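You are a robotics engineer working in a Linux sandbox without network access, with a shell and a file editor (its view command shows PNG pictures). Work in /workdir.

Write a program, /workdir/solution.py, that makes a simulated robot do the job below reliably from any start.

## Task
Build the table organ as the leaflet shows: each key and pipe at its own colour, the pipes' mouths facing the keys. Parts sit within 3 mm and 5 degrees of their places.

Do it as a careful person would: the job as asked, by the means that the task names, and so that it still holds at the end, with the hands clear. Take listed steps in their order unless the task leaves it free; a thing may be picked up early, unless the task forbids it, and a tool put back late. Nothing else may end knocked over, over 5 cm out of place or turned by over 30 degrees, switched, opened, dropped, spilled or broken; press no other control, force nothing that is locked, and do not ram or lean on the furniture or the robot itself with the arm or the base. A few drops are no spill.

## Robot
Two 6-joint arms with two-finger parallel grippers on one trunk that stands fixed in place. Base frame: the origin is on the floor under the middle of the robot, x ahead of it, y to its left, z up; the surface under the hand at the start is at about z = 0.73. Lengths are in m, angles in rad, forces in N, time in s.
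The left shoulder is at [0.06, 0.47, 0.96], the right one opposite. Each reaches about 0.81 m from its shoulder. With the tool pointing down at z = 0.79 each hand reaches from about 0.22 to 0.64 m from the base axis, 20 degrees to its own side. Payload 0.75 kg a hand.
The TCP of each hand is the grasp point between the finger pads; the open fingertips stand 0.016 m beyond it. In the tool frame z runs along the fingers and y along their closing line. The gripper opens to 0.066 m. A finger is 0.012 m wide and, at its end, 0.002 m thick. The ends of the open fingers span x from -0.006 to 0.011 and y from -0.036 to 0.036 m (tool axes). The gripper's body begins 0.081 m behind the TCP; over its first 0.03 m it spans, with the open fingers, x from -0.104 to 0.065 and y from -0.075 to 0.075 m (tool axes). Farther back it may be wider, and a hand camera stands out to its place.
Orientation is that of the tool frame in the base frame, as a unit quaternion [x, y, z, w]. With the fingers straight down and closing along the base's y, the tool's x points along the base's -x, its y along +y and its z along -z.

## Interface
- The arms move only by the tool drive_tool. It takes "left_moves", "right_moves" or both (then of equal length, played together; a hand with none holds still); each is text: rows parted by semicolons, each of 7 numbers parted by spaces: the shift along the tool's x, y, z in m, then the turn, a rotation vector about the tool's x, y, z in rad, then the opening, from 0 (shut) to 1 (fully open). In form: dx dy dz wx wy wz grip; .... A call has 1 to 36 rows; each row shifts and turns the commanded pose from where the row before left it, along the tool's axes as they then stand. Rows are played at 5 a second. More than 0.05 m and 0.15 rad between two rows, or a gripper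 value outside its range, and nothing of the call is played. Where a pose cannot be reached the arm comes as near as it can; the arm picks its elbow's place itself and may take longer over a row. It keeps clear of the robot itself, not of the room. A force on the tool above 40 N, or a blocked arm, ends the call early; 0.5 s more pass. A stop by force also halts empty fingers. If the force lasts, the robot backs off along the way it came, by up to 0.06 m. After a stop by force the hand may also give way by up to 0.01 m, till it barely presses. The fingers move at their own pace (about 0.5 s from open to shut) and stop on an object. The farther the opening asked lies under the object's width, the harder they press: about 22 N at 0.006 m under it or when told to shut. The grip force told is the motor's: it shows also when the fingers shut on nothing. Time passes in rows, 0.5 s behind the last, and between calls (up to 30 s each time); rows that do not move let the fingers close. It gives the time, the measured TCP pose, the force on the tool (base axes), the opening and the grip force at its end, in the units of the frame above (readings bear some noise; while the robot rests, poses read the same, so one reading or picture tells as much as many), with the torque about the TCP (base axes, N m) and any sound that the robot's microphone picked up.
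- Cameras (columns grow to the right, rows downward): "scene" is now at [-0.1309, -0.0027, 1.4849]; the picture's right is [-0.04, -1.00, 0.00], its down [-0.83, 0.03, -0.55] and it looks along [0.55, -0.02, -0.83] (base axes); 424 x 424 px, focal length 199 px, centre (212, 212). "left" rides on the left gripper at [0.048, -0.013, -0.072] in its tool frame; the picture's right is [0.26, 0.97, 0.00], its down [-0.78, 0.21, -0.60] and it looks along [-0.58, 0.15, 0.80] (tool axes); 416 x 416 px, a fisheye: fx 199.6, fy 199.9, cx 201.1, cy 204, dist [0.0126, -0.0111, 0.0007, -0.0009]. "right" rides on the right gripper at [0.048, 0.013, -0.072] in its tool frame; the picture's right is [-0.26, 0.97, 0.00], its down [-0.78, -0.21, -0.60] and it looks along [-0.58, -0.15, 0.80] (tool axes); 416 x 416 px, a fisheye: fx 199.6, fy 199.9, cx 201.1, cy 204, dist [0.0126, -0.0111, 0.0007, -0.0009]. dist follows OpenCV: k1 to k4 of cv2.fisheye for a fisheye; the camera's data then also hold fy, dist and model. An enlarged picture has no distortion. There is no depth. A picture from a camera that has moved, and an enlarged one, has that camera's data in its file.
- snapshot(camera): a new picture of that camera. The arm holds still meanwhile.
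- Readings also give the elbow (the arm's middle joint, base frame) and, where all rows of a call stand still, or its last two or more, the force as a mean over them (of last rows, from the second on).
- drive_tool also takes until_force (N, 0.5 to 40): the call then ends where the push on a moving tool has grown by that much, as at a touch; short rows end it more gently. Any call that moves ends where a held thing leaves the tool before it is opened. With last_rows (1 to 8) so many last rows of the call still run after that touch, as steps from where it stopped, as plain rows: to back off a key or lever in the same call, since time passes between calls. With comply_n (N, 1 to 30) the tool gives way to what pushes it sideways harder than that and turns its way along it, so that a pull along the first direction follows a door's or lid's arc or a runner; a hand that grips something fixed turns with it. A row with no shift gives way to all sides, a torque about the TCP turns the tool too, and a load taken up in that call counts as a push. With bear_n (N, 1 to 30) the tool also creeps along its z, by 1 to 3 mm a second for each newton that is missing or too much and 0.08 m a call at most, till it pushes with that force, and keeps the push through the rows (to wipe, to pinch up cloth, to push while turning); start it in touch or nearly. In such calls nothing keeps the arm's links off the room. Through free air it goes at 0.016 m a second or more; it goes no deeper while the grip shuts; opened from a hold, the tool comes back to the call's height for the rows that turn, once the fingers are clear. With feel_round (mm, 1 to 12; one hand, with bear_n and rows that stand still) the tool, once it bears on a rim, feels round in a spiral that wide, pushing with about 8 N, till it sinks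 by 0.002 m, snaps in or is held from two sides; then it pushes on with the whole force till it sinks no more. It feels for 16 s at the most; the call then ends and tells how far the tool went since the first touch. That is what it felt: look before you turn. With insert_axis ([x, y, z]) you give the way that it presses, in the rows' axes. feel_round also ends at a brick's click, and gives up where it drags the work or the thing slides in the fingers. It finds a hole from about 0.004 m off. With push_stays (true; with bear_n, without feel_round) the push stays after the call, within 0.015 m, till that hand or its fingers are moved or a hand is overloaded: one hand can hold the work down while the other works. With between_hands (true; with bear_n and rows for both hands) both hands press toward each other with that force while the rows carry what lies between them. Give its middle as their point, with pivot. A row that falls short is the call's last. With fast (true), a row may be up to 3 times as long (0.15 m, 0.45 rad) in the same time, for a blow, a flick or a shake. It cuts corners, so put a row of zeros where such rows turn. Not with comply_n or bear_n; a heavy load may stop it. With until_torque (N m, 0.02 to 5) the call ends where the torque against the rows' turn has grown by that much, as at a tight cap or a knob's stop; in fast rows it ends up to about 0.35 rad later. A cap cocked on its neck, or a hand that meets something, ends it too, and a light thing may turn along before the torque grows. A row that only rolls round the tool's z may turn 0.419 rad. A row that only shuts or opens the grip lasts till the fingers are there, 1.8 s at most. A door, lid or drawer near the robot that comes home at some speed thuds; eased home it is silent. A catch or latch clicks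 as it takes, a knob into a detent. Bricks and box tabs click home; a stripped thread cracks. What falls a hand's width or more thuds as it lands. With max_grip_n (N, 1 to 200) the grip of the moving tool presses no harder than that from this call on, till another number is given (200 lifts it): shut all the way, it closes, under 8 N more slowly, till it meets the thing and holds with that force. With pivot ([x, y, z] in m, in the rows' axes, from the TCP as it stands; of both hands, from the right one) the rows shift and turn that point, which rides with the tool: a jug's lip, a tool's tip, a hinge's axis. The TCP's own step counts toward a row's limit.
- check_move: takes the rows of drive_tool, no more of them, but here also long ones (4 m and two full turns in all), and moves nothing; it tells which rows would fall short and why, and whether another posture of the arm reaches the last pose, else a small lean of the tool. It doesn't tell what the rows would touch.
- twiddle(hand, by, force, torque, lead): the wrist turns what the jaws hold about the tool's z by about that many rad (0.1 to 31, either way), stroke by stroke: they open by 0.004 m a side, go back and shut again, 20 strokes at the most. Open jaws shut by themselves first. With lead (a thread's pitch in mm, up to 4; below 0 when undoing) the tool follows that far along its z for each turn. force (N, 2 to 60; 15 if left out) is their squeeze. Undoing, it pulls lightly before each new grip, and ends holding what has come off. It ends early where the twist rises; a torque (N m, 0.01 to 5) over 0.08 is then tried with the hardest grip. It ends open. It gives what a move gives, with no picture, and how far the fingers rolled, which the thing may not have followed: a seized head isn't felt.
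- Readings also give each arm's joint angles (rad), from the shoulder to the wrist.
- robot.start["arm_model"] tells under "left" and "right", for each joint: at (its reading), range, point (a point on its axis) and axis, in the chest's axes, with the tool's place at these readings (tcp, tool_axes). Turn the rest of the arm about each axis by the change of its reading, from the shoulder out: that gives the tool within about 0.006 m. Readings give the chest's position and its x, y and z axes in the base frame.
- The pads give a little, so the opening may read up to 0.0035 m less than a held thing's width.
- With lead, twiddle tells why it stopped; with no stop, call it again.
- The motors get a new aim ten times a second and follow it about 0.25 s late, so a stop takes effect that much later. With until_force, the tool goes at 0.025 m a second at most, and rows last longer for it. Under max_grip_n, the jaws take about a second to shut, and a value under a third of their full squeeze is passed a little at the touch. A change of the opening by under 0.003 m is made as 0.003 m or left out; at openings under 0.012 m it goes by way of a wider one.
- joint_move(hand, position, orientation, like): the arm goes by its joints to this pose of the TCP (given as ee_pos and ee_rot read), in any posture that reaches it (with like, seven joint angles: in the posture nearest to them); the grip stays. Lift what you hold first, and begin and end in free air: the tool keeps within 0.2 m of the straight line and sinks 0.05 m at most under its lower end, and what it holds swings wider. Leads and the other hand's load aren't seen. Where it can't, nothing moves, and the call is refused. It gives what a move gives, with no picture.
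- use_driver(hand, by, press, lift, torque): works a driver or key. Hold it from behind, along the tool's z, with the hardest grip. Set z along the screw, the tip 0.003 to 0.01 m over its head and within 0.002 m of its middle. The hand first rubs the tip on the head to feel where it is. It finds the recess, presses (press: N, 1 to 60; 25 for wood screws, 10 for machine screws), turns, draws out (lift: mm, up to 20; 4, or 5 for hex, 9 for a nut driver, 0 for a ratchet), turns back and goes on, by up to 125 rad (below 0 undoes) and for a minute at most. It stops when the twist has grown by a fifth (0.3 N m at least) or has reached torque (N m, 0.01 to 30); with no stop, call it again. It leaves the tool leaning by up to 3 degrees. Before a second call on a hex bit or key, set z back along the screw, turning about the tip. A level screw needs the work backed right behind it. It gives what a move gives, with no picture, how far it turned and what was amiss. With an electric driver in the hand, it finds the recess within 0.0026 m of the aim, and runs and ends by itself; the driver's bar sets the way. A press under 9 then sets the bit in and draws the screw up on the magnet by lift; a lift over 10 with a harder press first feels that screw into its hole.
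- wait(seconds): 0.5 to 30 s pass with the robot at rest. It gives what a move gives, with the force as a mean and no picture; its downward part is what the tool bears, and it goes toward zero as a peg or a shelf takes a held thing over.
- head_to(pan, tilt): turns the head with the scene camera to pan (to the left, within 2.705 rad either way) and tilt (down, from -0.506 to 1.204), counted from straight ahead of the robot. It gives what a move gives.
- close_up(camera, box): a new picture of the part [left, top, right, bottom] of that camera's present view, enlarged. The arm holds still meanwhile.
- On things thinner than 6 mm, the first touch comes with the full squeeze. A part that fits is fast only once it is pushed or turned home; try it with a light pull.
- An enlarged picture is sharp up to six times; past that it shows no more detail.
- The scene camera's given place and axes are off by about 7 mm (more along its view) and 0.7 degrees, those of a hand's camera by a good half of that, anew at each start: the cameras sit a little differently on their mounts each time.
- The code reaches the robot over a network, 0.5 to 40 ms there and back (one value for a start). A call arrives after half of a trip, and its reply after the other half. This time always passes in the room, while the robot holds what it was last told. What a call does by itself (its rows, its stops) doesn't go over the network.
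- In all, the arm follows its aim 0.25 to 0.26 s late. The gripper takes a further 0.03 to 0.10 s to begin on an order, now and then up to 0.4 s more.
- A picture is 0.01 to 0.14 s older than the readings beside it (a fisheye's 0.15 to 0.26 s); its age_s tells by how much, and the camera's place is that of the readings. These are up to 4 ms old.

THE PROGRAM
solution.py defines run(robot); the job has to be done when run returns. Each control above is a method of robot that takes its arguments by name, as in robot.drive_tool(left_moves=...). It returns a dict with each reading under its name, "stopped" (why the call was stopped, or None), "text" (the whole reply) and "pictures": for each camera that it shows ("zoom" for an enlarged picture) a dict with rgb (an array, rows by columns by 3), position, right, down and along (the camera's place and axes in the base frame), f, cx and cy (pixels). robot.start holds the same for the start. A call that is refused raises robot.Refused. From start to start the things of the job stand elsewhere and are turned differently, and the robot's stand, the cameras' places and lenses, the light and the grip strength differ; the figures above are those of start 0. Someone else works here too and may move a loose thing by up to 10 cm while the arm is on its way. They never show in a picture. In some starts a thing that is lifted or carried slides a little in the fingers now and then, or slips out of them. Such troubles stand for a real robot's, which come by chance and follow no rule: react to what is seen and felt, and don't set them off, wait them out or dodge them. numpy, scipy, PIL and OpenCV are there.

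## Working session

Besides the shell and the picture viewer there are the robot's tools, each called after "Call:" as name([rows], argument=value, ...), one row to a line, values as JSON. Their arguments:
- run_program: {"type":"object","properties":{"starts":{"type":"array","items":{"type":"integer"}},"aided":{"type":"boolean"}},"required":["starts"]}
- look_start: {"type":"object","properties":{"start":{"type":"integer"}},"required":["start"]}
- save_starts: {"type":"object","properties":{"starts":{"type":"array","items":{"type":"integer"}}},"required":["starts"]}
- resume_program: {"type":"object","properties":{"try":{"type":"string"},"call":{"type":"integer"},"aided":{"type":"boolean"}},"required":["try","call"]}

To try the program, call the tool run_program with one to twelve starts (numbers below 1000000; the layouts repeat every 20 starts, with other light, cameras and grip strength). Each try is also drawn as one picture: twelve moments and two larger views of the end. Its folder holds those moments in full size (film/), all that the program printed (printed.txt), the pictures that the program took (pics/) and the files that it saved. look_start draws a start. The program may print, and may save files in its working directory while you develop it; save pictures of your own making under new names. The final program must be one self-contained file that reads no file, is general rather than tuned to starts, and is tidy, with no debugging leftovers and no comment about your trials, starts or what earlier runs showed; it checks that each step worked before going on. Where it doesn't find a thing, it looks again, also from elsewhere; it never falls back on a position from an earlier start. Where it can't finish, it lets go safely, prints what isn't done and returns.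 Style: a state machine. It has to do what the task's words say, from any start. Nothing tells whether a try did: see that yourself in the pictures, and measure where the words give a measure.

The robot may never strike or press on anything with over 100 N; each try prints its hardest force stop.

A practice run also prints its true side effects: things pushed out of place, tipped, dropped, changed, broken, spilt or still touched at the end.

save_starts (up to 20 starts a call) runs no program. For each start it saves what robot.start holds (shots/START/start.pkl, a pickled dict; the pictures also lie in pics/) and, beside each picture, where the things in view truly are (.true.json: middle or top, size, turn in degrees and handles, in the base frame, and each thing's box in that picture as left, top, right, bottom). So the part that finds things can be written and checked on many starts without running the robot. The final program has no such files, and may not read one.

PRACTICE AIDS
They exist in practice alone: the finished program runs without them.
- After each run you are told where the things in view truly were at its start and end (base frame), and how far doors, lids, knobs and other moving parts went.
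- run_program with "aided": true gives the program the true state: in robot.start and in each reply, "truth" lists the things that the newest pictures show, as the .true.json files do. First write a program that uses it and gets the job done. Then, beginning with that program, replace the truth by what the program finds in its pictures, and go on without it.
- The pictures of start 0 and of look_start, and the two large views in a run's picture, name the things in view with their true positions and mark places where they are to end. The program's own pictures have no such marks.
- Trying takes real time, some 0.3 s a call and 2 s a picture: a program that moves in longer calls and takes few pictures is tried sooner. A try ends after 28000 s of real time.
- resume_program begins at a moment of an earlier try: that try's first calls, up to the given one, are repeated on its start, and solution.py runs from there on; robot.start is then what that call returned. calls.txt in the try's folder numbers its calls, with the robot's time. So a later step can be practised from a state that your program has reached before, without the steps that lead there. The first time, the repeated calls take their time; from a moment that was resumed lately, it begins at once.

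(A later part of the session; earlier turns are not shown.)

```bash
cd /workdir && cat parts/30_vision.py parts/40_arm.py
```

```text
# ---------------------------------------------------------------- seeing

def tone(rgb):
    """Two log colour ratios and the log brightness of white-balanced colours."""
    r, g, b = np.moveaxis(np.log(np.asarray(rgb, np.float32) + 0.03), -1, 0)
    return np.stack([r - g, b - (r + g) / 2, (r + g + b) / 3], -1)


PAINT_TONE = tone(np.array([p[0] for p in PAINTS.values()]) / 100)
PAINT_RANGE = np.array([p[1] for p in PAINTS.values()], np.float32)


def likeness(tones, paint, palest=0.6, gloom=0.0):
    """How well tones agree with a paint (0 to 1). Shade, more of it in gloom, and some paleness are forgiven."""
    u, v, light = np.moveaxis(tones, -1, 0)
    u0, v0, light0 = np.moveaxis(PAINT_TONE[paint], -1, 0)
    du, dv, shade, glare = np.moveaxis(PAINT_RANGE[paint], -1, 0)
    strength = np.clip((u * u0 + v * v0) / (u0 * u0 + v0 * v0 + 1e-6), palest, 1)
    bright = np.maximum(light - light0, 0) / glare + np.maximum(light0 - gloom - light, 0) / shade
    return np.exp(-0.5 * (((u - strength * u0) / du) ** 2 + ((v - strength * v0) / dv) ** 2 + bright ** 2))


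def paint_table():
    """For each colour, in steps of 1/32 of white, the paint that it is most like, or -1."""
    tones = tone(np.moveaxis(np.indices((40, 40, 40)), 0, -1) / 32 + 1 / 64)
    scores = np.array([likeness(tones, p, palest=0.85) for p in range(PAINT["hole"])])
    return np.where(scores.max(0) > 0.15, scores.argmax(0), -1).astype(np.int8)


PAINT_TABLE = paint_table()
BOX_EDGES = np.array([np.roll((a, b, c), k) for k in range(3) for a in (-1, 1) for b in (-1, 1) for c in np.linspace(-1, 1, 9)])


def white_of(rgb):
    """The colour of the lit table and walls in a picture."""
    p = np.asarray(rgb)[::3, ::3].reshape(-1, 3).astype(float)
    top = p.max(1)
    p = p[(top - p.min(1) < 0.25 * top) & (top > 0.5 * np.percentile(top, 95))]
    lo, hi = np.percentile(p.sum(1), [55, 90])
    return np.median(p[(p.sum(1) >= lo) & (p.sum(1) <= hi)], 0)


class View:
    """A white-balanced picture with its lens, and the camera's pose T with its spread cov."""

    def __init__(self, picture, white):
        self.picture = picture
        self.image = cv2.GaussianBlur((np.asarray(picture["rgb"]) / white).astype(np.float32), (0, 0), 0.6)
        self.tones = tone(self.image)
        self.labels = PAINT_TABLE[tuple(np.moveaxis(np.minimum(self.image * 32, 39).astype(int), -1, 0))]
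        self.focal = np.array([picture["f"], picture.get("fy", picture["f"])], float)
        self.centre = np.array([picture["cx"], picture["cy"]], float) - PIXEL_ORIGIN
        self.dist = picture.get("dist")
        axes = np.array([picture["right"], picture["down"], picture["along"]]).T
        self.T = self.read = pose(Rotation.from_matrix(axes).as_matrix(), picture["position"])
        self.cov = spread(8, 0.7)

    def project(self, c):
        if self.dist is None:
            return self.centre + self.focal * c[..., :2] / np.maximum(c[..., 2:], 1e-4)
        r = np.hypot(c[..., 0], c[..., 1]) + 1e-12
        t = np.minimum(np.arctan2(r, c[..., 2]), 1.7)
        t2, k = t * t, self.dist
        scale = t * (1 + t2 * (k[0] + t2 * (k[1] + t2 * (k[2] + t2 * k[3])))) / r
        return self.centre + self.focal * c[..., :2] * scale[..., None]

    def on_level(self, uv, z):
        """Where the rays of pixels meet the level z."""
        ray = (np.asarray(uv) - self.centre) / self.focal
        if self.dist is not None:
            angle = np.minimum(np.linalg.norm(ray, axis=-1, keepdims=True) + 1e-9, 1.4)
            ray = ray * np.tan(angle) / angle
        ray = ray @ self.T[:3, :2].T + self.T[:3, 2]
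        return self.T[:3, 3] + ray * (z - self.T[2, 3]) / np.minimum(ray[..., 2:], -0.02)

    def behind(self, boxes):
        """The pixels that boxes (in the base frame) take up."""
        mask = np.zeros(self.labels.shape, np.uint8)
        for T, half in zip(inv(self.T) @ boxes.T, boxes.half):
            points = apply(T, BOX_EDGES * half)
            points = points[points[:, 2] > 0.15 * np.linalg.norm(points, axis=1)]
            if len(points):
                cv2.fillConvexPoly(mask, cv2.convexHull(self.project(points).round().astype(np.int32)), 1)
        return mask > 0

    def blobs(self, paint, ignore, gap):
        """The pixels of each patch of a paint. Patches that are nearer to each other than gap count as one."""
        mask = cv2.morphologyEx(((self.labels == PAINT[paint]) & ~ignore).astype(np.uint8), cv2.MORPH_OPEN, np.ones((3, 3)))
        _, index, stats, _ = cv2.connectedComponentsWithStats(cv2.dilate(mask, np.ones((gap, gap))))
        index *= mask
        patches = [np.argwhere(index[y:y + h, x:x + w] == k)[:, ::-1] + (x, y) for k, (x, y, w, h, _) in enumerate(stats) if k]
        return [pixels for pixels in patches if len(pixels) >= 12]

    def shows(self, paint, point, radius):
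        """Whether there is some of a paint within a radius of a point in the base frame."""
        c = apply(inv(self.T), point)
        (u, v), r = self.project(c).astype(int), int(self.focal[0] * radius / np.linalg.norm(c)) + 1
        return c[2] > 0 and (self.labels[max(v - r, 0):max(v + r, 0), max(u - r, 0):max(u + r, 0)] == PAINT[paint]).sum() >= 10

    def covers(self, uv, border=4):
        h, w = self.image.shape[:2]
        ok = (uv[..., 0] > border) & (uv[..., 0] < w - border) & (uv[..., 1] > border) & (uv[..., 1] < h - border)
        if self.dist is not None:
            ray = (uv - self.centre) / self.focal
            angle = np.linalg.norm(ray, axis=-1)
            ahead_of_hand = 0.8 * np.cos(angle) - 0.6 * ray[..., 1] * np.sinc(angle / np.pi)
            ok &= (angle < FISHEYE_RIM) & (ahead_of_hand > 0.075)
        return ok

    def sample(self, layer, uv):
        """Interpolated values of a layer at pixels uv (rows by columns by 2)."""
        return cv2.remap(layer, np.ascontiguousarray(uv, np.float32), None, cv2.INTER_LINEAR,
                         borderMode=cv2.BORDER_REPLICATE)


class Outline:
    """The edge points of a shape that a camera sees when the shape is at T in its frame.

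    The points of one edge err alike, so those of a long edge weigh less.
    """

    def __init__(self, view, shape, T, cover, spacing=3.0):
        eye = inv(T)[:3, 3] - shape.points
        eye /= np.linalg.norm(eye, axis=1, keepdims=True)
        facing = np.einsum("nsk,nk->ns", shape.normals, eye)
        c = apply(T, shape.points)
        uv = view.project(c)
        along = view.project(c + 1e-4 * shape.tangents @ T[:3, :3].T) - uv
        pixels = np.linalg.norm(along, axis=1) / 1e-4 * EDGE_STEP
        every = np.maximum(1, np.round(spacing / np.maximum(pixels, 1e-3)))
        keep = (facing.max(1) > 0.15) & view.covers(uv) & (shape.ranks % every == 0) & (c[:, 2] > 0.01)
        keep = np.flatnonzero(keep & ~(shape.smooth & (facing.min(1) > 0.08)))
        outside = shape.points[keep] + 0.4 * MM * (shape.normals[keep].sum(1) + eye[keep])
        keep = keep[~(shape.boxes.moved(T) + cover).hide(apply(T, outside))]
        main = (facing[keep, 1] > facing[keep, 0]).astype(int)
        self.index = keep
        edge = np.cumsum(shape.ranks == 0)[keep]
        self.weight = 1 / (1 + np.bincount(edge)[edge] * spacing / EDGE_RUN) / EDGE_NOISE ** 2
        self.points, self.uv = shape.points[keep], uv[keep]
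        self.gloom = np.interp(np.linalg.norm(c[keep], axis=1), *HAND_SHADOW)
        self.inner = shape.paints[keep, main]
        self.outer = np.where(facing[keep, 1 - main] > 0.08, shape.paints[keep, 1 - main], -1)
        self.grazing = np.abs(facing[keep, 1 - main] - 0.07) < 0.06
        normal = along[keep, ::-1] * [1, -1]
        normal /= np.linalg.norm(normal, axis=1, keepdims=True) + 1e-12
        into = view.project(c[keep] + 1e-4 * shape.inward[keep, main] @ T[:3, :3].T) - self.uv
        self.normal = normal * -np.sign((normal * into).sum(1))[:, None]

    def agreement(self, inner, outer):
        """How much the tones on the two sides (points along the last axis but one) look like the edge."""
        known = self.outer >= 0
        step = inner - outer
        size = (step ** 2).sum(-1)
        expected = PAINT_TONE[self.inner] - PAINT_TONE[self.outer]
        right_way = ~known | (self.inner == self.outer) | ((step * expected).sum(-1) > 0)
        beyond = np.where(known, likeness(outer, self.outer, gloom=self.gloom), 1 - 0.7 * likeness(outer, self.inner))
        return np.sqrt(likeness(inner, self.inner, gloom=self.gloom) * beyond) * right_way * size / (size + 0.02)


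class Fit:
    """A shape's pose in a camera's frame, with the information and support that the picture gives."""

    def __init__(self, T, info, prior, stiffness, found, seen):
        self.T, self.info, self.cov, self.found = T, info, np.linalg.inv(info + stiffness), found
        away = to_twist(inv(prior) @ T)
        self.share, self.surprise = found / max(seen, 1), away @ stiffness @ away
        self.score = found * self.share


def rough_score(view, shape, T, cover):
    """How much of a shape's outline at T has the right paint just inside it and another outside."""
    line = Outline(view, shape, T, cover, spacing=4.0)
    if len(line.points) < 8:
        return 0.0
    limit = np.array(view.labels.shape[::-1]) - 1
    inner, outer = (view.labels[tuple(np.clip(line.uv + s * line.normal, 0, limit).round().astype(int).T[::-1])] for s in (-3, 5))
    return np.mean((inner == line.inner) * np.where((outer != line.inner) | (line.outer == line.inner), 1.0, 0.4))


def search(view, shape, T, cov, cover, rng):
    """The pose within the spread cov around T whose edges agree best with the picture's colours."""
    root = np.linalg.cholesky(cov + 1e-14 * np.eye(6))
    best, scale = np.zeros((1, 6)), 1.25
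    for count, reach in ((1500, 4.0), (500, 3.0), (400, 2.5), (300, 2.0), (200, 2.0)):
        line = Outline(view, shape, T @ from_twist(root @ best[0]), cover, spacing=6.0)
        if len(line.points) < 8:
            break
        trials = best[rng.integers(len(best), size=count)] + scale * rng.standard_normal((count, 6))
        trials[:len(best)] = best
        xi = trials @ root.T
        turns = T[:3, :3] @ Rotation.from_rotvec(xi[:, 3:]).as_matrix()
        uv = view.project(line.points @ turns.transpose(0, 2, 1) + apply(T, xi[:, :3])[:, None])
        inner, outer = (view.sample(view.tones, uv + s * reach * line.normal) for s in (-1, 1))
        useful = line.inner != line.outer
        score = (line.agreement(inner, outer) * view.covers(uv, 0)) @ useful / max(useful.sum(), 1)
        best = trials[np.argsort(0.002 * (trials ** 2).sum(1) - score)[:12]]
        scale *= 0.42
    return T @ from_twist(root @ best[0])


def edge_offsets(view, line, reach):
    """For each outline point: how far along its normal the picture's edge is, and how sure that is."""
    steps = np.arange(-np.ceil(reach) - 2.5, np.ceil(reach) + 2.51, 0.5)
    uv = line.uv + steps[:, None, None] * line.normal
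    side = line.normal[:, ::-1] * [1, -1]
    profile = sum(view.sample(view.image, uv + s * side) for s in (-1, 0, 1)) / 3
    tones = tone(profile)
    slope = np.linalg.norm(profile[6:-2] - profile[2:-6], axis=-1)
    before, here, after = slope[:-2], slope[1:-1], slope[2:]
    peak = (here >= before) & (here > after) & (here > 0.02)
    offset = steps[5:-5, None] + 0.25 * (before - after) / np.minimum(before - 2 * here + after, -1e-9)
    quality = line.agreement(tones[1:-9], tones[9:-1]) * peak
    pick = (quality * np.exp(-np.minimum(offset / reach, 9) ** 2)).argmax(0)
    n = np.arange(len(pick))
    shaded = (likeness(tones[len(steps) // 2 - 4], BLACK) > 0.4) & (line.inner != BLACK)
    return offset[pick, n], quality[pick, n], shaded


def edge_jacobian(view, line, T):
    """How far each outline point moves along its normal for a small twist of the shape."""
    c = apply(T, line.points)
    uv = view.project(c)
    pull = np.stack([((view.project(c + 1e-6 * a) - uv) * line.normal).sum(1) for a in T[:3, :3].T], 1) / 1e-6
    return np.hstack([pull, np.cross(line.points, pull)])


def refine(view, shape, T, prior, cov, cover, reaches=(4.0, 2.5, 1.5, 1.2)):
    """Draws a shape's outline onto the picture's edges, held to the pose prior by the spread cov."""
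    stiffness = np.linalg.inv(cov + 1e-14 * np.eye(6))
    fit = Fit(T, np.zeros((6, 6)), prior, stiffness, 0, 0)
    for reach in reaches:
        line = Outline(view, shape, T, cover)
        if len(line.points) < 8:
            break
        offset, quality, shaded = edge_offsets(view, line, reach)
        J = edge_jacobian(view, line, T)
        weight = np.clip(2 * quality - 0.2, 0, 1) * np.where(line.grazing, 0.2, 1) * line.weight
        offset = np.where(weight > 0, offset, 0)
        away, xi = to_twist(inv(prior) @ T), np.zeros(6)
        for width in np.geomspace(reach, max(0.3 * reach, 0.45), 5):
            w = weight / (1 + ((offset - J @ xi) / width) ** 2) ** 2
            info = J.T @ (J * w[:, None])
            xi = np.linalg.solve(info + stiffness, J.T @ (w * offset) - stiffness @ away)
        T = T @ from_twist(xi)
        counts = (line.inner != line.outer) & ~shaded
        agree = (quality > 0.2) & (np.abs(offset - J @ xi) < 1.0)
        fit = Fit(T, info, prior, stiffness, int((agree & counts).sum()), int(counts.sum()))
    return fit


def locate(view, shape, T, cov, cover, tries=2):
    """Finds a shape that is expected at T (camera frame) within the spread cov."""
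    fits = [refine(view, shape, T, T, cov, cover)]
    rng = np.random.default_rng(0)
    for _ in range(tries):
        if max(f.share for f in fits) > 0.88:
            break
        fits.append(refine(view, shape, search(view, shape, T, cov, cover, rng), T, cov, cover))
    return max(fits, key=lambda f: f.score * np.exp(-f.surprise / 80))
# ---------------------------------------------------------------- moving an arm

READING_STEP = 2 * np.pi / 4096
FRICTION = np.array([1.5, 1.1, 2.0, 3.0, 6.0, 3.0]) * 1e-3
FRICTION_PER_LOAD = np.array([0, 1.7, 1.6, 0, 0, 0]) * 1e-3
SAG_PER_LOAD = np.array([0, 2.95, 1.8, 0, 5.0, 0]) * 1e-3
LONGEST_MOVE = np.array([0.7, 0.7, 0.7, 1.0, 0.9, 1.8])
STRAIGHT_WRIST = 0.15
SWEEP = np.array([0.65, 0.65, 0.5, 0.22, 0.25, 0.13])


class Trouble(Exception):
    """A step didn't work."""


def allowed(q, margin=0.0):
    return bool((q > LOWEST - margin).all() and (q < HIGHEST + margin).all())


def partway(a, b, t):
    """Joint angles between two others, kept off the straight wrist, where a pose doesn't tell the two rolls apart."""
    q = a + (b - a) * t
    q[4] = np.copysign(max(abs(q[4]), STRAIGHT_WRIST), q[4])
    return q


def gravity_load(side, q):
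    """Rough torques (N m) that the arm's weight puts on its joints."""
    shoulder, (elbow, wrist, T) = shoulder_of(side), chain(side, q)
    across, forearm = Rz(SIDES[side] * q[0]) @ Y, (wrist - elbow) / FOREARM
    roll = SIDES[side] * forearm
    pitch = Rotation.from_rotvec(q[3] * roll).apply(across)
    joints = ((shoulder, Z), (shoulder, across), (elbow, across), (wrist, roll), (wrist, pitch), (wrist, SIDES[side] * T[:3, 2]))
    weights = ((1, 10, (shoulder + elbow) / 2), (2, 8, (elbow + wrist) / 2), (5, 9, apply(T, (-0.02, 0, -0.12))))
    return np.array([sum(w * np.cross(axis, Z) @ (centre - point) for last, w, centre in weights if j <= last)
                     for j, (point, axis) in enumerate(joints)])


def limb_box(a, b):
    return Boxes([pose(Rotation.align_vectors([b - a], [Z])[0].as_matrix(), (a + b) / 2)],
                 [(0.85 * LIMB_RADIUS, 0.85 * LIMB_RADIUS, np.linalg.norm(b - a) / 2)])


def arm_boxes(side, q, opening):
    elbow, wrist, T = chain(side, q)
    return (HAND_BODY + finger_boxes(opening)).moved(T) + limb_box(shoulder_of(side), elbow) + limb_box(elbow, wrist)


def arm_room(side, q, points, obstacles, limit):
    """The clearance of the forearm and of points that ride with the tool, also from each other."""
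    elbow, wrist, T = chain(side, q)
    bones, along = np.linspace(elbow, wrist, 11), (wrist - elbow) / FOREARM
    outer = apply(T, points[points[:, 2] > -0.146]) - elbow
    aside = np.linalg.norm(outer - np.clip(outer @ along, 0, FOREARM - 0.04)[:, None] * along, axis=1)
    return min(obstacles.clearance(apply(T, points), limit), obstacles.clearance(bones, limit + LIMB_RADIUS) - LIMB_RADIUS,
               3 * (aside.min() - LIMB_RADIUS))


class Arm:
    """One arm. Its joint angles q are the readings plus the calibrated offsets."""

    def __init__(self, robot, side):
        self.robot, self.side = robot, side
        self.mount = CAMERA_MOUNTS[side]
        self.offset, self.trim = np.zeros(6), np.zeros((2, 6))
        self.read = self.command = np.array(robot.start[side + "_joint angles"])[JOINTS] + READING_STEP / 2
        self.opening = self.width = robot.start[side + "_gripper_width"]
        self.way, self.settled = np.zeros(6), True
        self.part = self.grasp = self.planned = None
        self.learnt_at = self.read

    @property
    def q(self):
        return self.read + self.offset

    @property
    def T(self):
        return tool_at(self.side, self.q)

    def boxes(self):
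        return arm_boxes(self.side, self.q, self.width)

    def points(self):
        """Points of the hand and of what it holds, in the tool frame."""
        load = [apply(inv(self.grasp), self.part.surface)] if self.part else []
        return np.vstack([HAND_POINTS, finger_points(self.width)] + load)

    def note(self, reply):
        self.read = np.array(reply[self.side + "_joint angles"])[JOINTS] + READING_STEP / 2
        self.width = reply[self.side + "_gripper_width"]
        if self.part:
            self.part.T = self.T @ inv(self.grasp)

    def nearby(self, T, like):
        return [q for q in postures(self.side, T) if np.abs(q - like).max() < 1.3 and allowed(q, RESERVE)]

    def solve(self, T, like=None):
        """The joint angles for T that are nearest to like, or to the present ones."""
        like = self.q if like is None else like
        found = self.nearby(T, like)
        if not found:
            raise Trouble(f"the {self.side} arm can't reach there")
        return min(found, key=lambda q: np.abs(q - like).sum())

    def aim(self, q, way):
        """The command that brings the joints to rest at q when each arrives in its direction way."""
        load = gravity_load(self.side, q)
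        lead = way * (FRICTION + FRICTION_PER_LOAD * np.abs(load)) - SAG_PER_LOAD * load
        command = q - self.offset + lead + self.trim[(way > 0).astype(int), range(6)]
        return np.clip(command, LOWEST - 1.3 * RESERVE, HIGHEST + 1.3 * RESERVE)

    def move(self, q, way=None, splits=4):
        """One move by the joints, toward q. If it is refused, it is made in halves, and a short one as a row."""
        before = self.q
        way = np.where(q > before, 1.0, -1.0) if way is None else way
        command = self.aim(q, way)
        T = tool_at(self.side, command)
        try:
            reply = self.robot.joint_move(hand=self.side, position=T[:3, 3].tolist(), like=np.insert(command, 2, 0).tolist(),
                                          orientation=Rotation.from_matrix(T[:3, :3]).as_quat().tolist())
        except self.robot.Refused as refusal:
            if np.abs(q - before).max() < 0.15:
                self.drive([command])
            elif splits:
                self.move(partway(before, q, 0.5), splits=splits - 1)
                self.move(q, way, splits - 1)
            else:
                raise Trouble(f"a move of the {self.side} arm was refused: {refusal}")
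        else:
            self.arrive(reply, command)
        self.way = way
        if np.abs(q - self.q).max() > 0.08:
            raise Trouble(f"the {self.side} arm fell short")

    def arrive(self, reply, command):
        self.note(reply)
        self.command, self.settled = self.read if reply["stopped"] else command, False
        if reply["stopped"]:
            raise Trouble(f"the {self.side} arm was stopped: {reply['stopped']}")

    def settle(self):
        if not self.settled:
            self.note(self.robot.wait(seconds=0.5))
            self.settled = True

    def step(self, q, way=None):
        """Moves to q and comes to rest. What a joint misses by is learnt for its next move in that direction."""
        before = self.q
        self.move(q, way)
        self.settle()
        learn = np.flatnonzero(self.way * (self.q - before) > (3e-3 if way is None else -1e-3))
        gain = 0.5 if np.abs(q - self.learnt_at).max() < 0.1 else 0.8
        self.trim[(self.way[learn] > 0).astype(int), learn] += gain * (q - self.q)[learn]
        self.trim, self.learnt_at = np.clip(self.trim, -0.02, 0.02), q

    def follow(self, path):
        for q in path:
            start = self.q
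            count = max(1, int(np.ceil(np.abs((q - start) / LONGEST_MOVE).max())))
            for k in range(1, count):
                self.move(partway(start, q, k / count))
            self.move(q)

    def way_along(self, T, direction):
        """The direction in which each joint turns when the tool goes on from T in a direction."""
        q = self.solve(T)
        return np.where(q > self.solve(shift(*-0.005 * direction) @ T, q), 1.0, -1.0)

    def approach(self, T, direction, way):
        """Comes to T with every joint arriving in its direction way, which makes small corrections exact."""
        q = self.solve(T)
        behind = way * (q - self.q)
        if (behind < np.where(way == self.way, -0.4e-3, 2e-3)).any():
            self.move(self.solve(shift(*-0.004 * direction) @ T, q) - 4e-3 * way)
        self.step(q, way)

    def drive(self, commands):
        """Plays rows through the given joint commands."""
        poses = [tool_at(self.side, self.command)]
        for T in (tool_at(self.side, c) for c in commands):
            last, count = poses[-1], int(max(np.array(apart(poses[-1], T)) / (0.04, 0.12))) + 1
            poses += [between(last, T, k / count) for k in range(1, count + 1)]
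        grip = min(self.opening / FULL_OPENING, 1)
        rows = [" ".join(f"{v:.6f}" for v in (*to_twist(inv(A) @ B), grip)) for A, B in zip(poses, poses[1:])]
        self.arrive(self.robot.drive_tool(**{self.side + "_moves": "; ".join(rows)}), commands[-1])

    def glide(self, goal, pace=0.012, way=None):
        """A straight move of the tool to goal, by at most pace a row."""
        start, q = self.T, self.q
        distance, angle = apart(start, goal)
        count = int(np.clip(np.ceil(max(distance / pace, angle / 0.08)), 1, 30))
        path = [q] + [q := self.solve(between(start, goal, k / count), q) for k in range(1, count + 1)]
        ways = [np.where(b > a, 1.0, -1.0) if way is None else way for a, b in zip(path, path[1:])]
        self.way = ways[-1]
        self.drive([self.aim(q, w) for q, w in zip(path, ways[:1] + ways)])

    def grip(self, opening):
        self.opening = min(opening, FULL_OPENING)
        self.drive([self.command] * 2)
```

```bash
cd /workdir && cat parts/50_scene.py
```

```text
# ---------------------------------------------------------------- what is where

HEAD_TILT = 0.9
DECK = Boxes.of(((-0.3, -0.7, 0.772), (0.176, 0.7, 0.835)))
DECK_SHADOW = 0.235
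FIXTURES = Boxes.of(((-1, -2, 0), (2, 2, TABLE)), ((-0.2, -0.07, 0), (-0.06, 0.07, 1.38)), ((-0.22, -0.12, 1.38), (-0.03, 0.12, 1.6)),
                    ((-0.02, 0.39, 0), (0.13, 0.55, 0.96)), ((-0.02, -0.55, 0), (0.13, -0.39, 0.96)))
OVER_STAND = Boxes.of(((-0.105, -0.055, 0), (0.105, 0.055, 0.216)))
ON_TABLE = spread((4, 4, 0.5), (0.3, 0.3, 3))
IN_HAND = spread((1.5, 0.6, 1.5), (0.45, 2.5, 0.45))
SLIPPED = spread((7, 1, 7), (0.7, 12, 0.7))
JUST_SEEN = spread(0.5, 0.1)
HAND_ERROR = spread(2.5, 0.6)
FIT_FLOOR = spread(0.12, 0.05)
ROUGHLY = spread((8, 8, 0.5), (0.3, 0.3, 8))
ASKEW = spread(7, 10)
WOODS = ("oak", "pine")
TWIN_DOUBT = 1.12


class Astray(Trouble):
    """The chest has to be found anew."""


def upright(cov, T):
    """A spread along the base's axes, expressed in the frame of a thing at T."""
    return carried(cov, pose(T[:3, :3]))


def grounded(view, thing, T):
    """If T is nearly a resting pose: that pose, on the camera's ray through the thing. A picture tells little about depth."""
    for rest in thing.rests + thing.falls:
        floor = T @ inv(rest.T)
        if tilt_of(floor) < 4 * DEG and abs(floor[2, 3] - TABLE) < 0.009:
            ray = apply(T, thing.surface.mean(0)) - view.T[:3, 3]
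            return levelled(shift(*ray * (TABLE - floor[2, 3]) / ray[2]) @ floor, TABLE) @ rest.T
    return T


def likeliest(view, thing, groups):
    """The two poses of each group that agree best with a picture, the best first."""
    cover = DECK.moved(inv(view.T))
    scored = [sorted(((rough_score(view, thing.shape, inv(view.T) @ T, cover), T) for T in group), key=lambda g: -g[0]) for group in groups]
    return [T for score, T in sorted((g for group in scored for g in group[:2]), key=lambda g: -g[0]) if score > 0.12]


def guesses(view, rests, level, ignore):
    """For each patch of a thing's paint in the picture, the resting poses that put the thing there."""
    for rest in rests:
        mark = apply(rest.T, rest.mark)
        for pixels in view.blobs(rest.paint, ignore[rest.paint in WOODS], 15 if rest.paint == "oak" else 1):
            points = view.on_level(pixels[::1 + len(pixels) // 600], level + mark[2])[:, :2]
            middle, (sizes, axes) = points.mean(0), np.linalg.eigh(np.cov(points.T))
            if not 0.5 < np.sqrt(12 * sizes[1]) / rest.length < 1.6 or np.linalg.norm(middle) > 1.1:
                continue
            if rest.axis is None:
                toward = view.T[:2, 3] - middle
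                yaws = np.arctan2(toward[0], -toward[1]) + np.arange(-60, 61, 15) * DEG
            else:
                axis = rest.T[:3, :3] @ rest.axis
                yaws = np.arctan2(axes[1, 1], axes[0, 1]) - np.arctan2(axis[1], axis[0]) + np.array([0, np.pi])
            slips = [(-back, 0) for back in ((0, 4, 8, 12) if points[:, 0].min() < DECK_SHADOW else (0,))]
            if rest.paint == "oak":
                yaws, slips = yaws[0] + np.arange(-15, 16, 5) * DEG, list(product(range(-16, 33, 8), range(-20, 21, 10)))
            yield [flat(*middle + np.array(slip) * MM, level, yaw) @ shift(*-mark[:2]) @ rest.T for yaw in yaws for slip in slips]


class Scene:
    """The robot's picture of the table, and the cameras that keep it true."""

    def __init__(self, robot):
        self.robot = robot
        self.arms = [Arm(robot, side) for side in SIDES]
        self.chest, self.stand, self.parts = make_chest(), make_stand(), make_parts()
        self.clutter = Boxes.of(((0.25, -0.7, TABLE), (0.9, 0.7, 0.96)))
        self.white = {name: white_of(picture["rgb"]) for name, picture in robot.start["pictures"].items()}
        self.head, self.head_error, self.calibrated = None, np.eye(4), False

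    def fit_mount(self, arm, pictures):
        """Finds how a hand's camera sits from the fingers' silhouette, which is what is dark in all its pictures."""
        light = np.max([picture["rgb"] for picture in pictures], 0) / self.white[arm.side]
        view, T = View({**pictures[0], "rgb": np.interp(light, (0.42, 1), (0.22, 1))}, 1), inv(CAMERA_MOUNTS[arm.side])
        fit = locate(view, finger_outline(arm.width), T, carried(spread((2.3, 2.3, 5), 0.25), T), Boxes(), tries=4)
        if fit.share > 0.7:
            arm.mount = inv(fit.T)

    def fit_offsets(self, sights, head_sight=None):
        """Fits the joints' offsets, the head camera's error and the chest's pose to views of the chest."""
        start = levelled(self.chest.T, TABLE + CHEST_HEIGHT * MM)
        prior = np.r_[np.tile((0.014, 0.018, 0.018, 0.035, 0.035, 0.035), 2), 0.005, 0.005, 0.008, [0.007] * 3, 0.03, 0.03, 0.05]

        def misfit(camera, chest, seen, cov):
            return np.linalg.solve(np.linalg.cholesky(cov + FIT_FLOOR), to_twist(inv(camera @ seen) @ chest))

        def residuals(x):
            chest, out = start @ flat(x[18], x[19], 0, x[20]), [x / prior]
            for arm, q, seen, cov in sights:
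                camera = tool_at(arm.side, q + x[:12].reshape(2, 6)[self.arms.index(arm)]) @ arm.mount
                out.append(misfit(camera, chest, seen, cov + carried(spread(1.1, 0.3), seen)))
            if head_sight:
                out.append(misfit(head_sight[0] @ from_twist(x[12:18]), chest, *head_sight[1:]))
            return np.concatenate(out)

        x = np.zeros(21)
        for loss in ("linear", "soft_l1"):
            x = least_squares(residuals, x, x_scale=prior, loss=loss, f_scale=2.5, ftol=1e-4).x
        for arm, offset in zip(self.arms, x[:12].reshape(2, 6)):
            arm.offset = offset
        if head_sight:
            self.head_error, self.calibrated = from_twist(x[12:18]), True
            self.chest.T = start @ flat(x[18], x[19], 0, x[20])

    def other(self, arm):
        return self.arms[arm is self.arms[0]]

    def solids(self, *but):
        """The boxes of all known things, both arms and the robot's deck."""
        return sum((t.boxes() for t in [self.chest, self.stand] + self.parts + self.arms if t not in but), DECK)

    def obstacles(self, *but):
        """Also the clutter, and the room over the stand while a pipe hasn't been found."""
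        unseen = self.stand.T is not None and any(p.kind == "pipe" and p.T is None and not p.handled for p in self.parts)
        return FIXTURES + self.clutter + self.solids(*but) + (OVER_STAND.moved(self.stand.T) if unseen else Boxes())

    def put(self, thing, T):
        """Records a pose. What is seated on the chest goes with it."""
        thing.T = T
        for part in self.riders(thing):
            part.T = None if T is None else T @ part.seat

    def hand_view(self, arm):
        arm.settle()
        view = View(self.robot.snapshot(camera=arm.side)["pictures"][arm.side], self.white[arm.side])
        view.T, view.cov = arm.T @ arm.mount, HAND_ERROR
        return view

    def aim_head(self):
        self.robot.head_to(pan=0.0, tilt=HEAD_TILT)
        self.robot.wait(seconds=0.5)
        self.head = View(self.robot.snapshot(camera="scene")["pictures"]["scene"], self.white["scene"])

    def head_picture(self, box):
        for arm in self.arms:
            arm.settle()
        return self.robot.close_up(camera="scene", box=[int(v) for v in box])["pictures"]["zoom"]

    def from_head(self, picture):
        view = View(picture, self.white["scene"])
        view.T, view.cov = view.read @ self.head_error, spread(1.5, 0.15) if self.calibrated else view.cov
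        return view

    def head_view(self, points):
        """An enlarged picture of the head camera that shows the points."""
        uv = self.head.project(apply(inv(self.head.read @ self.head_error), points))
        size = int(np.clip(np.ptp(uv, axis=0).max() + 10, 70, 300))
        corner = np.clip((uv.min(0) + uv.max(0) - size) / 2, 0, self.head.image.shape[0] - size).astype(int)
        return self.from_head(self.head_picture([*corner, *corner + size]))

    def sight_chest(self, *more):
        """A view of the head camera that shows the chest and some more points, and the chest's fit in it."""
        view = self.head_view(np.vstack([apply(self.chest.T, self.chest.surface), *more]))
        fit = self.measure(view, self.chest, ON_TABLE)
        if not fit:
            raise Astray("the chest isn't where it was")
        return view, fit

    def overview(self):
        """The whole table in three enlarged pictures side by side."""
        size = min(int(0.64 * self.head.focal[0]), self.head.image.shape[1] // 3)
        left, top = np.round(self.head.centre - (1.5 * size, 0.48 * size))
        tiles = [self.head_picture([left + k * size, top, left + (k + 1) * size, top + size]) for k in range(3)]
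        return self.from_head({**tiles[0], "rgb": np.hstack([tile["rgb"] for tile in tiles])})

    def riders(self, thing):
        return [part for part in self.parts if part.seat is not None and thing is self.chest]

    def shape_of(self, thing):
        """The chest is seen with what is seated on it, and the pipe rack adds to its edges."""
        shape = thing.shape
        for part in self.riders(thing):
            shape = shape.joined(part.shape, part.seat, part.name == "pipe rack")
        return shape

    def cover(self, view, thing):
        """What else may hide a thing from a camera, in that camera's frame."""
        cover = self.solids(thing, *self.riders(thing)).moved(inv(view.T))
        return cover.only(cover.distances(np.zeros(3)) > 0.014)

    def measure(self, view, thing, cov, T=None, least=0.5, in_hand=False):
        """Fits a thing that is expected at T (else where it was last seen). The fit's pose is in the base frame."""
        seen_at = inv(view.T) @ (thing.T if T is None else T)
        cov = cov if in_hand else cov + carried(view.cov, seen_at)
        fit = locate(view, self.shape_of(thing), seen_at, cov, self.cover(view, thing))
        fit.T = view.T @ fit.T
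        return fit if fit.share >= least and fit.found >= 20 else None

    def identify(self, view, thing, cov, in_hand=False):
        """Takes an unsure thing to be turned as that twin which a view favours. Gives the turn."""
        turns = [np.eye(4)] + thing.twins
        if not thing.unsure or not thing.twins:
            return turns[0]
        fits = [self.measure(view, thing, carried(cov, turn), thing.T @ turn, in_hand=in_hand) for turn in turns]
        turn = turns[np.argmax([fit.score * (1 if k else TWIN_DOUBT) if fit else 0 for k, fit in enumerate(fits)])]
        thing.T = thing.T @ turn
        for arm in self.arms:
            if arm.part is thing:
                arm.grasp = inv(turn) @ arm.grasp
        return turn

    def showing(self, view, thing):
        """How many points of a thing's outline a camera should see."""
        line = Outline(view, self.shape_of(thing), inv(view.T) @ thing.T, self.cover(view, thing))
        return (line.inner != line.outer).sum()

    def in_sight(self, view, thing):
        return self.showing(view, thing) > 35

    def in_holes(self, view, thing):
        """For each hole of the stand over which a pipe's band shows, the poses of that pipe in it."""
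        rest = thing.rests[0]
        for hole in apply(self.stand.T, STAND_HOLES) if rest.axis is None and self.stand.T is not None else ():
            poses = (flat(*hole, yaw) for yaw in np.arange(0, 360, 15) * DEG)
            yield [T for T in poses if (view.T[:3, 3] - hole) @ T[:3, 1] < 0 and view.shows(rest.paint, apply(T, rest.mark), 0.012)]

    def find(self, view, thing, fallen=False):
        """Searches a whole picture for a thing as it is laid out on the table, or else as it may have fallen."""
        robot = view.behind(DECK.grown(0.003) + self.arms[0].boxes() + self.arms[1].boxes())
        ignore = robot, robot | view.behind(sum((p.boxes() for p in self.parts if p.kind != "key"), Boxes()).grown(0.002))
        ways = [(self.in_holes(view, thing), ROUGHLY), (guesses(view, thing.rests, TABLE, ignore), ROUGHLY)]
        if fallen:
            ways += [(guesses(view, thing.falls, TABLE, ignore), ROUGHLY + spread(1, 2))]
            ways += [([[self.chest.T @ home for home in thing.homes]] if self.chest.T is not None else [], ASKEW)]
            ways += [(guesses(view, thing.rests + thing.falls, TABLE + level * MM, ignore), ASKEW) for level in (10, 40, CHEST_HEIGHT + 8)]
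        best = None
        for groups, cov in ways:
            for T in likeliest(view, thing, groups)[:4]:
                fit = self.measure(view, thing, upright(cov, T), T)
                if fit and (best is None or fit.share > best.share + 0.03):
                    best = fit
                if best and best.share > (0.88 if fallen else 0.75):
                    return best
        return best

    def loose(self):
        """The things that stand by themselves, in the order in which they hide each other."""
        parts = [p for p in self.parts if p.seat is None and all(arm.part is not p for arm in self.arms)]
        return [self.chest] + sorted(parts, key=lambda p: p.kind == "pipe" and p.surface[:, 2].max()) + [self.stand]

    def missing(self):
        return [thing for thing in self.loose() if thing.T is None]

    def check(self, view):
        """Forgets the poses of loose things that the view shows to be gone."""
        for thing in self.loose():
            if thing.T is not None and self.in_sight(view, thing):
                fit = self.measure(view, thing, upright(ON_TABLE, thing.T))
                self.put(thing, grounded(view, thing, fit.T) if fit else None)

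    def search(self, view):
        """Looks for the things whose poses aren't known: twice, as one that is found helps to find the next."""
        for thing in self.missing():
            fit = self.find(view, thing)
            if fit and fit.share > 0.75:
                self.discover(view, thing, fit)
        for thing in self.missing():
            fit = self.find(view, thing, fallen=thing.handled)
            if fit:
                self.discover(view, thing, fit)

    def discover(self, view, thing, fit):
        self.put(thing, grounded(view, thing, fit.T))
        thing.unsure = thing.handled

    def mark_clutter(self, view):
        """Whatever else shows at the back of the table (the leaflet, say) counts as a tall obstacle."""
        light = view.tones[..., 2]
        marked = (cv2.morphologyEx(light, cv2.MORPH_BLACKHAT, np.ones((7, 7))) > 0.13) | (np.abs(view.tones[..., 0]) > 0.25)
        marked &= ~view.behind(self.solids().grown(0.012))
        feet = view.on_level(np.argwhere(marked)[:, ::-1], TABLE)
        feet = feet[(feet[:, 0] > 0.5) & (feet[:, 0] < 0.85) & (np.abs(feet[:, 1]) < 0.6)]
        self.clutter = Boxes()
        for y in np.arange(-0.6, 0.6, 0.03):
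            xs = np.sort(feet[(feet[:, 1] >= y) & (feet[:, 1] < y + 0.03), 0])
            if len(xs) > 12:
                self.clutter += Boxes.of(*[((xs[4] + back, y, TABLE), (xs[4] + 0.15, y + 0.03, TABLE + top))
                                           for back, top in ((0, 0.08), (0.015, 0.16), (0.03, 0.26))])
```

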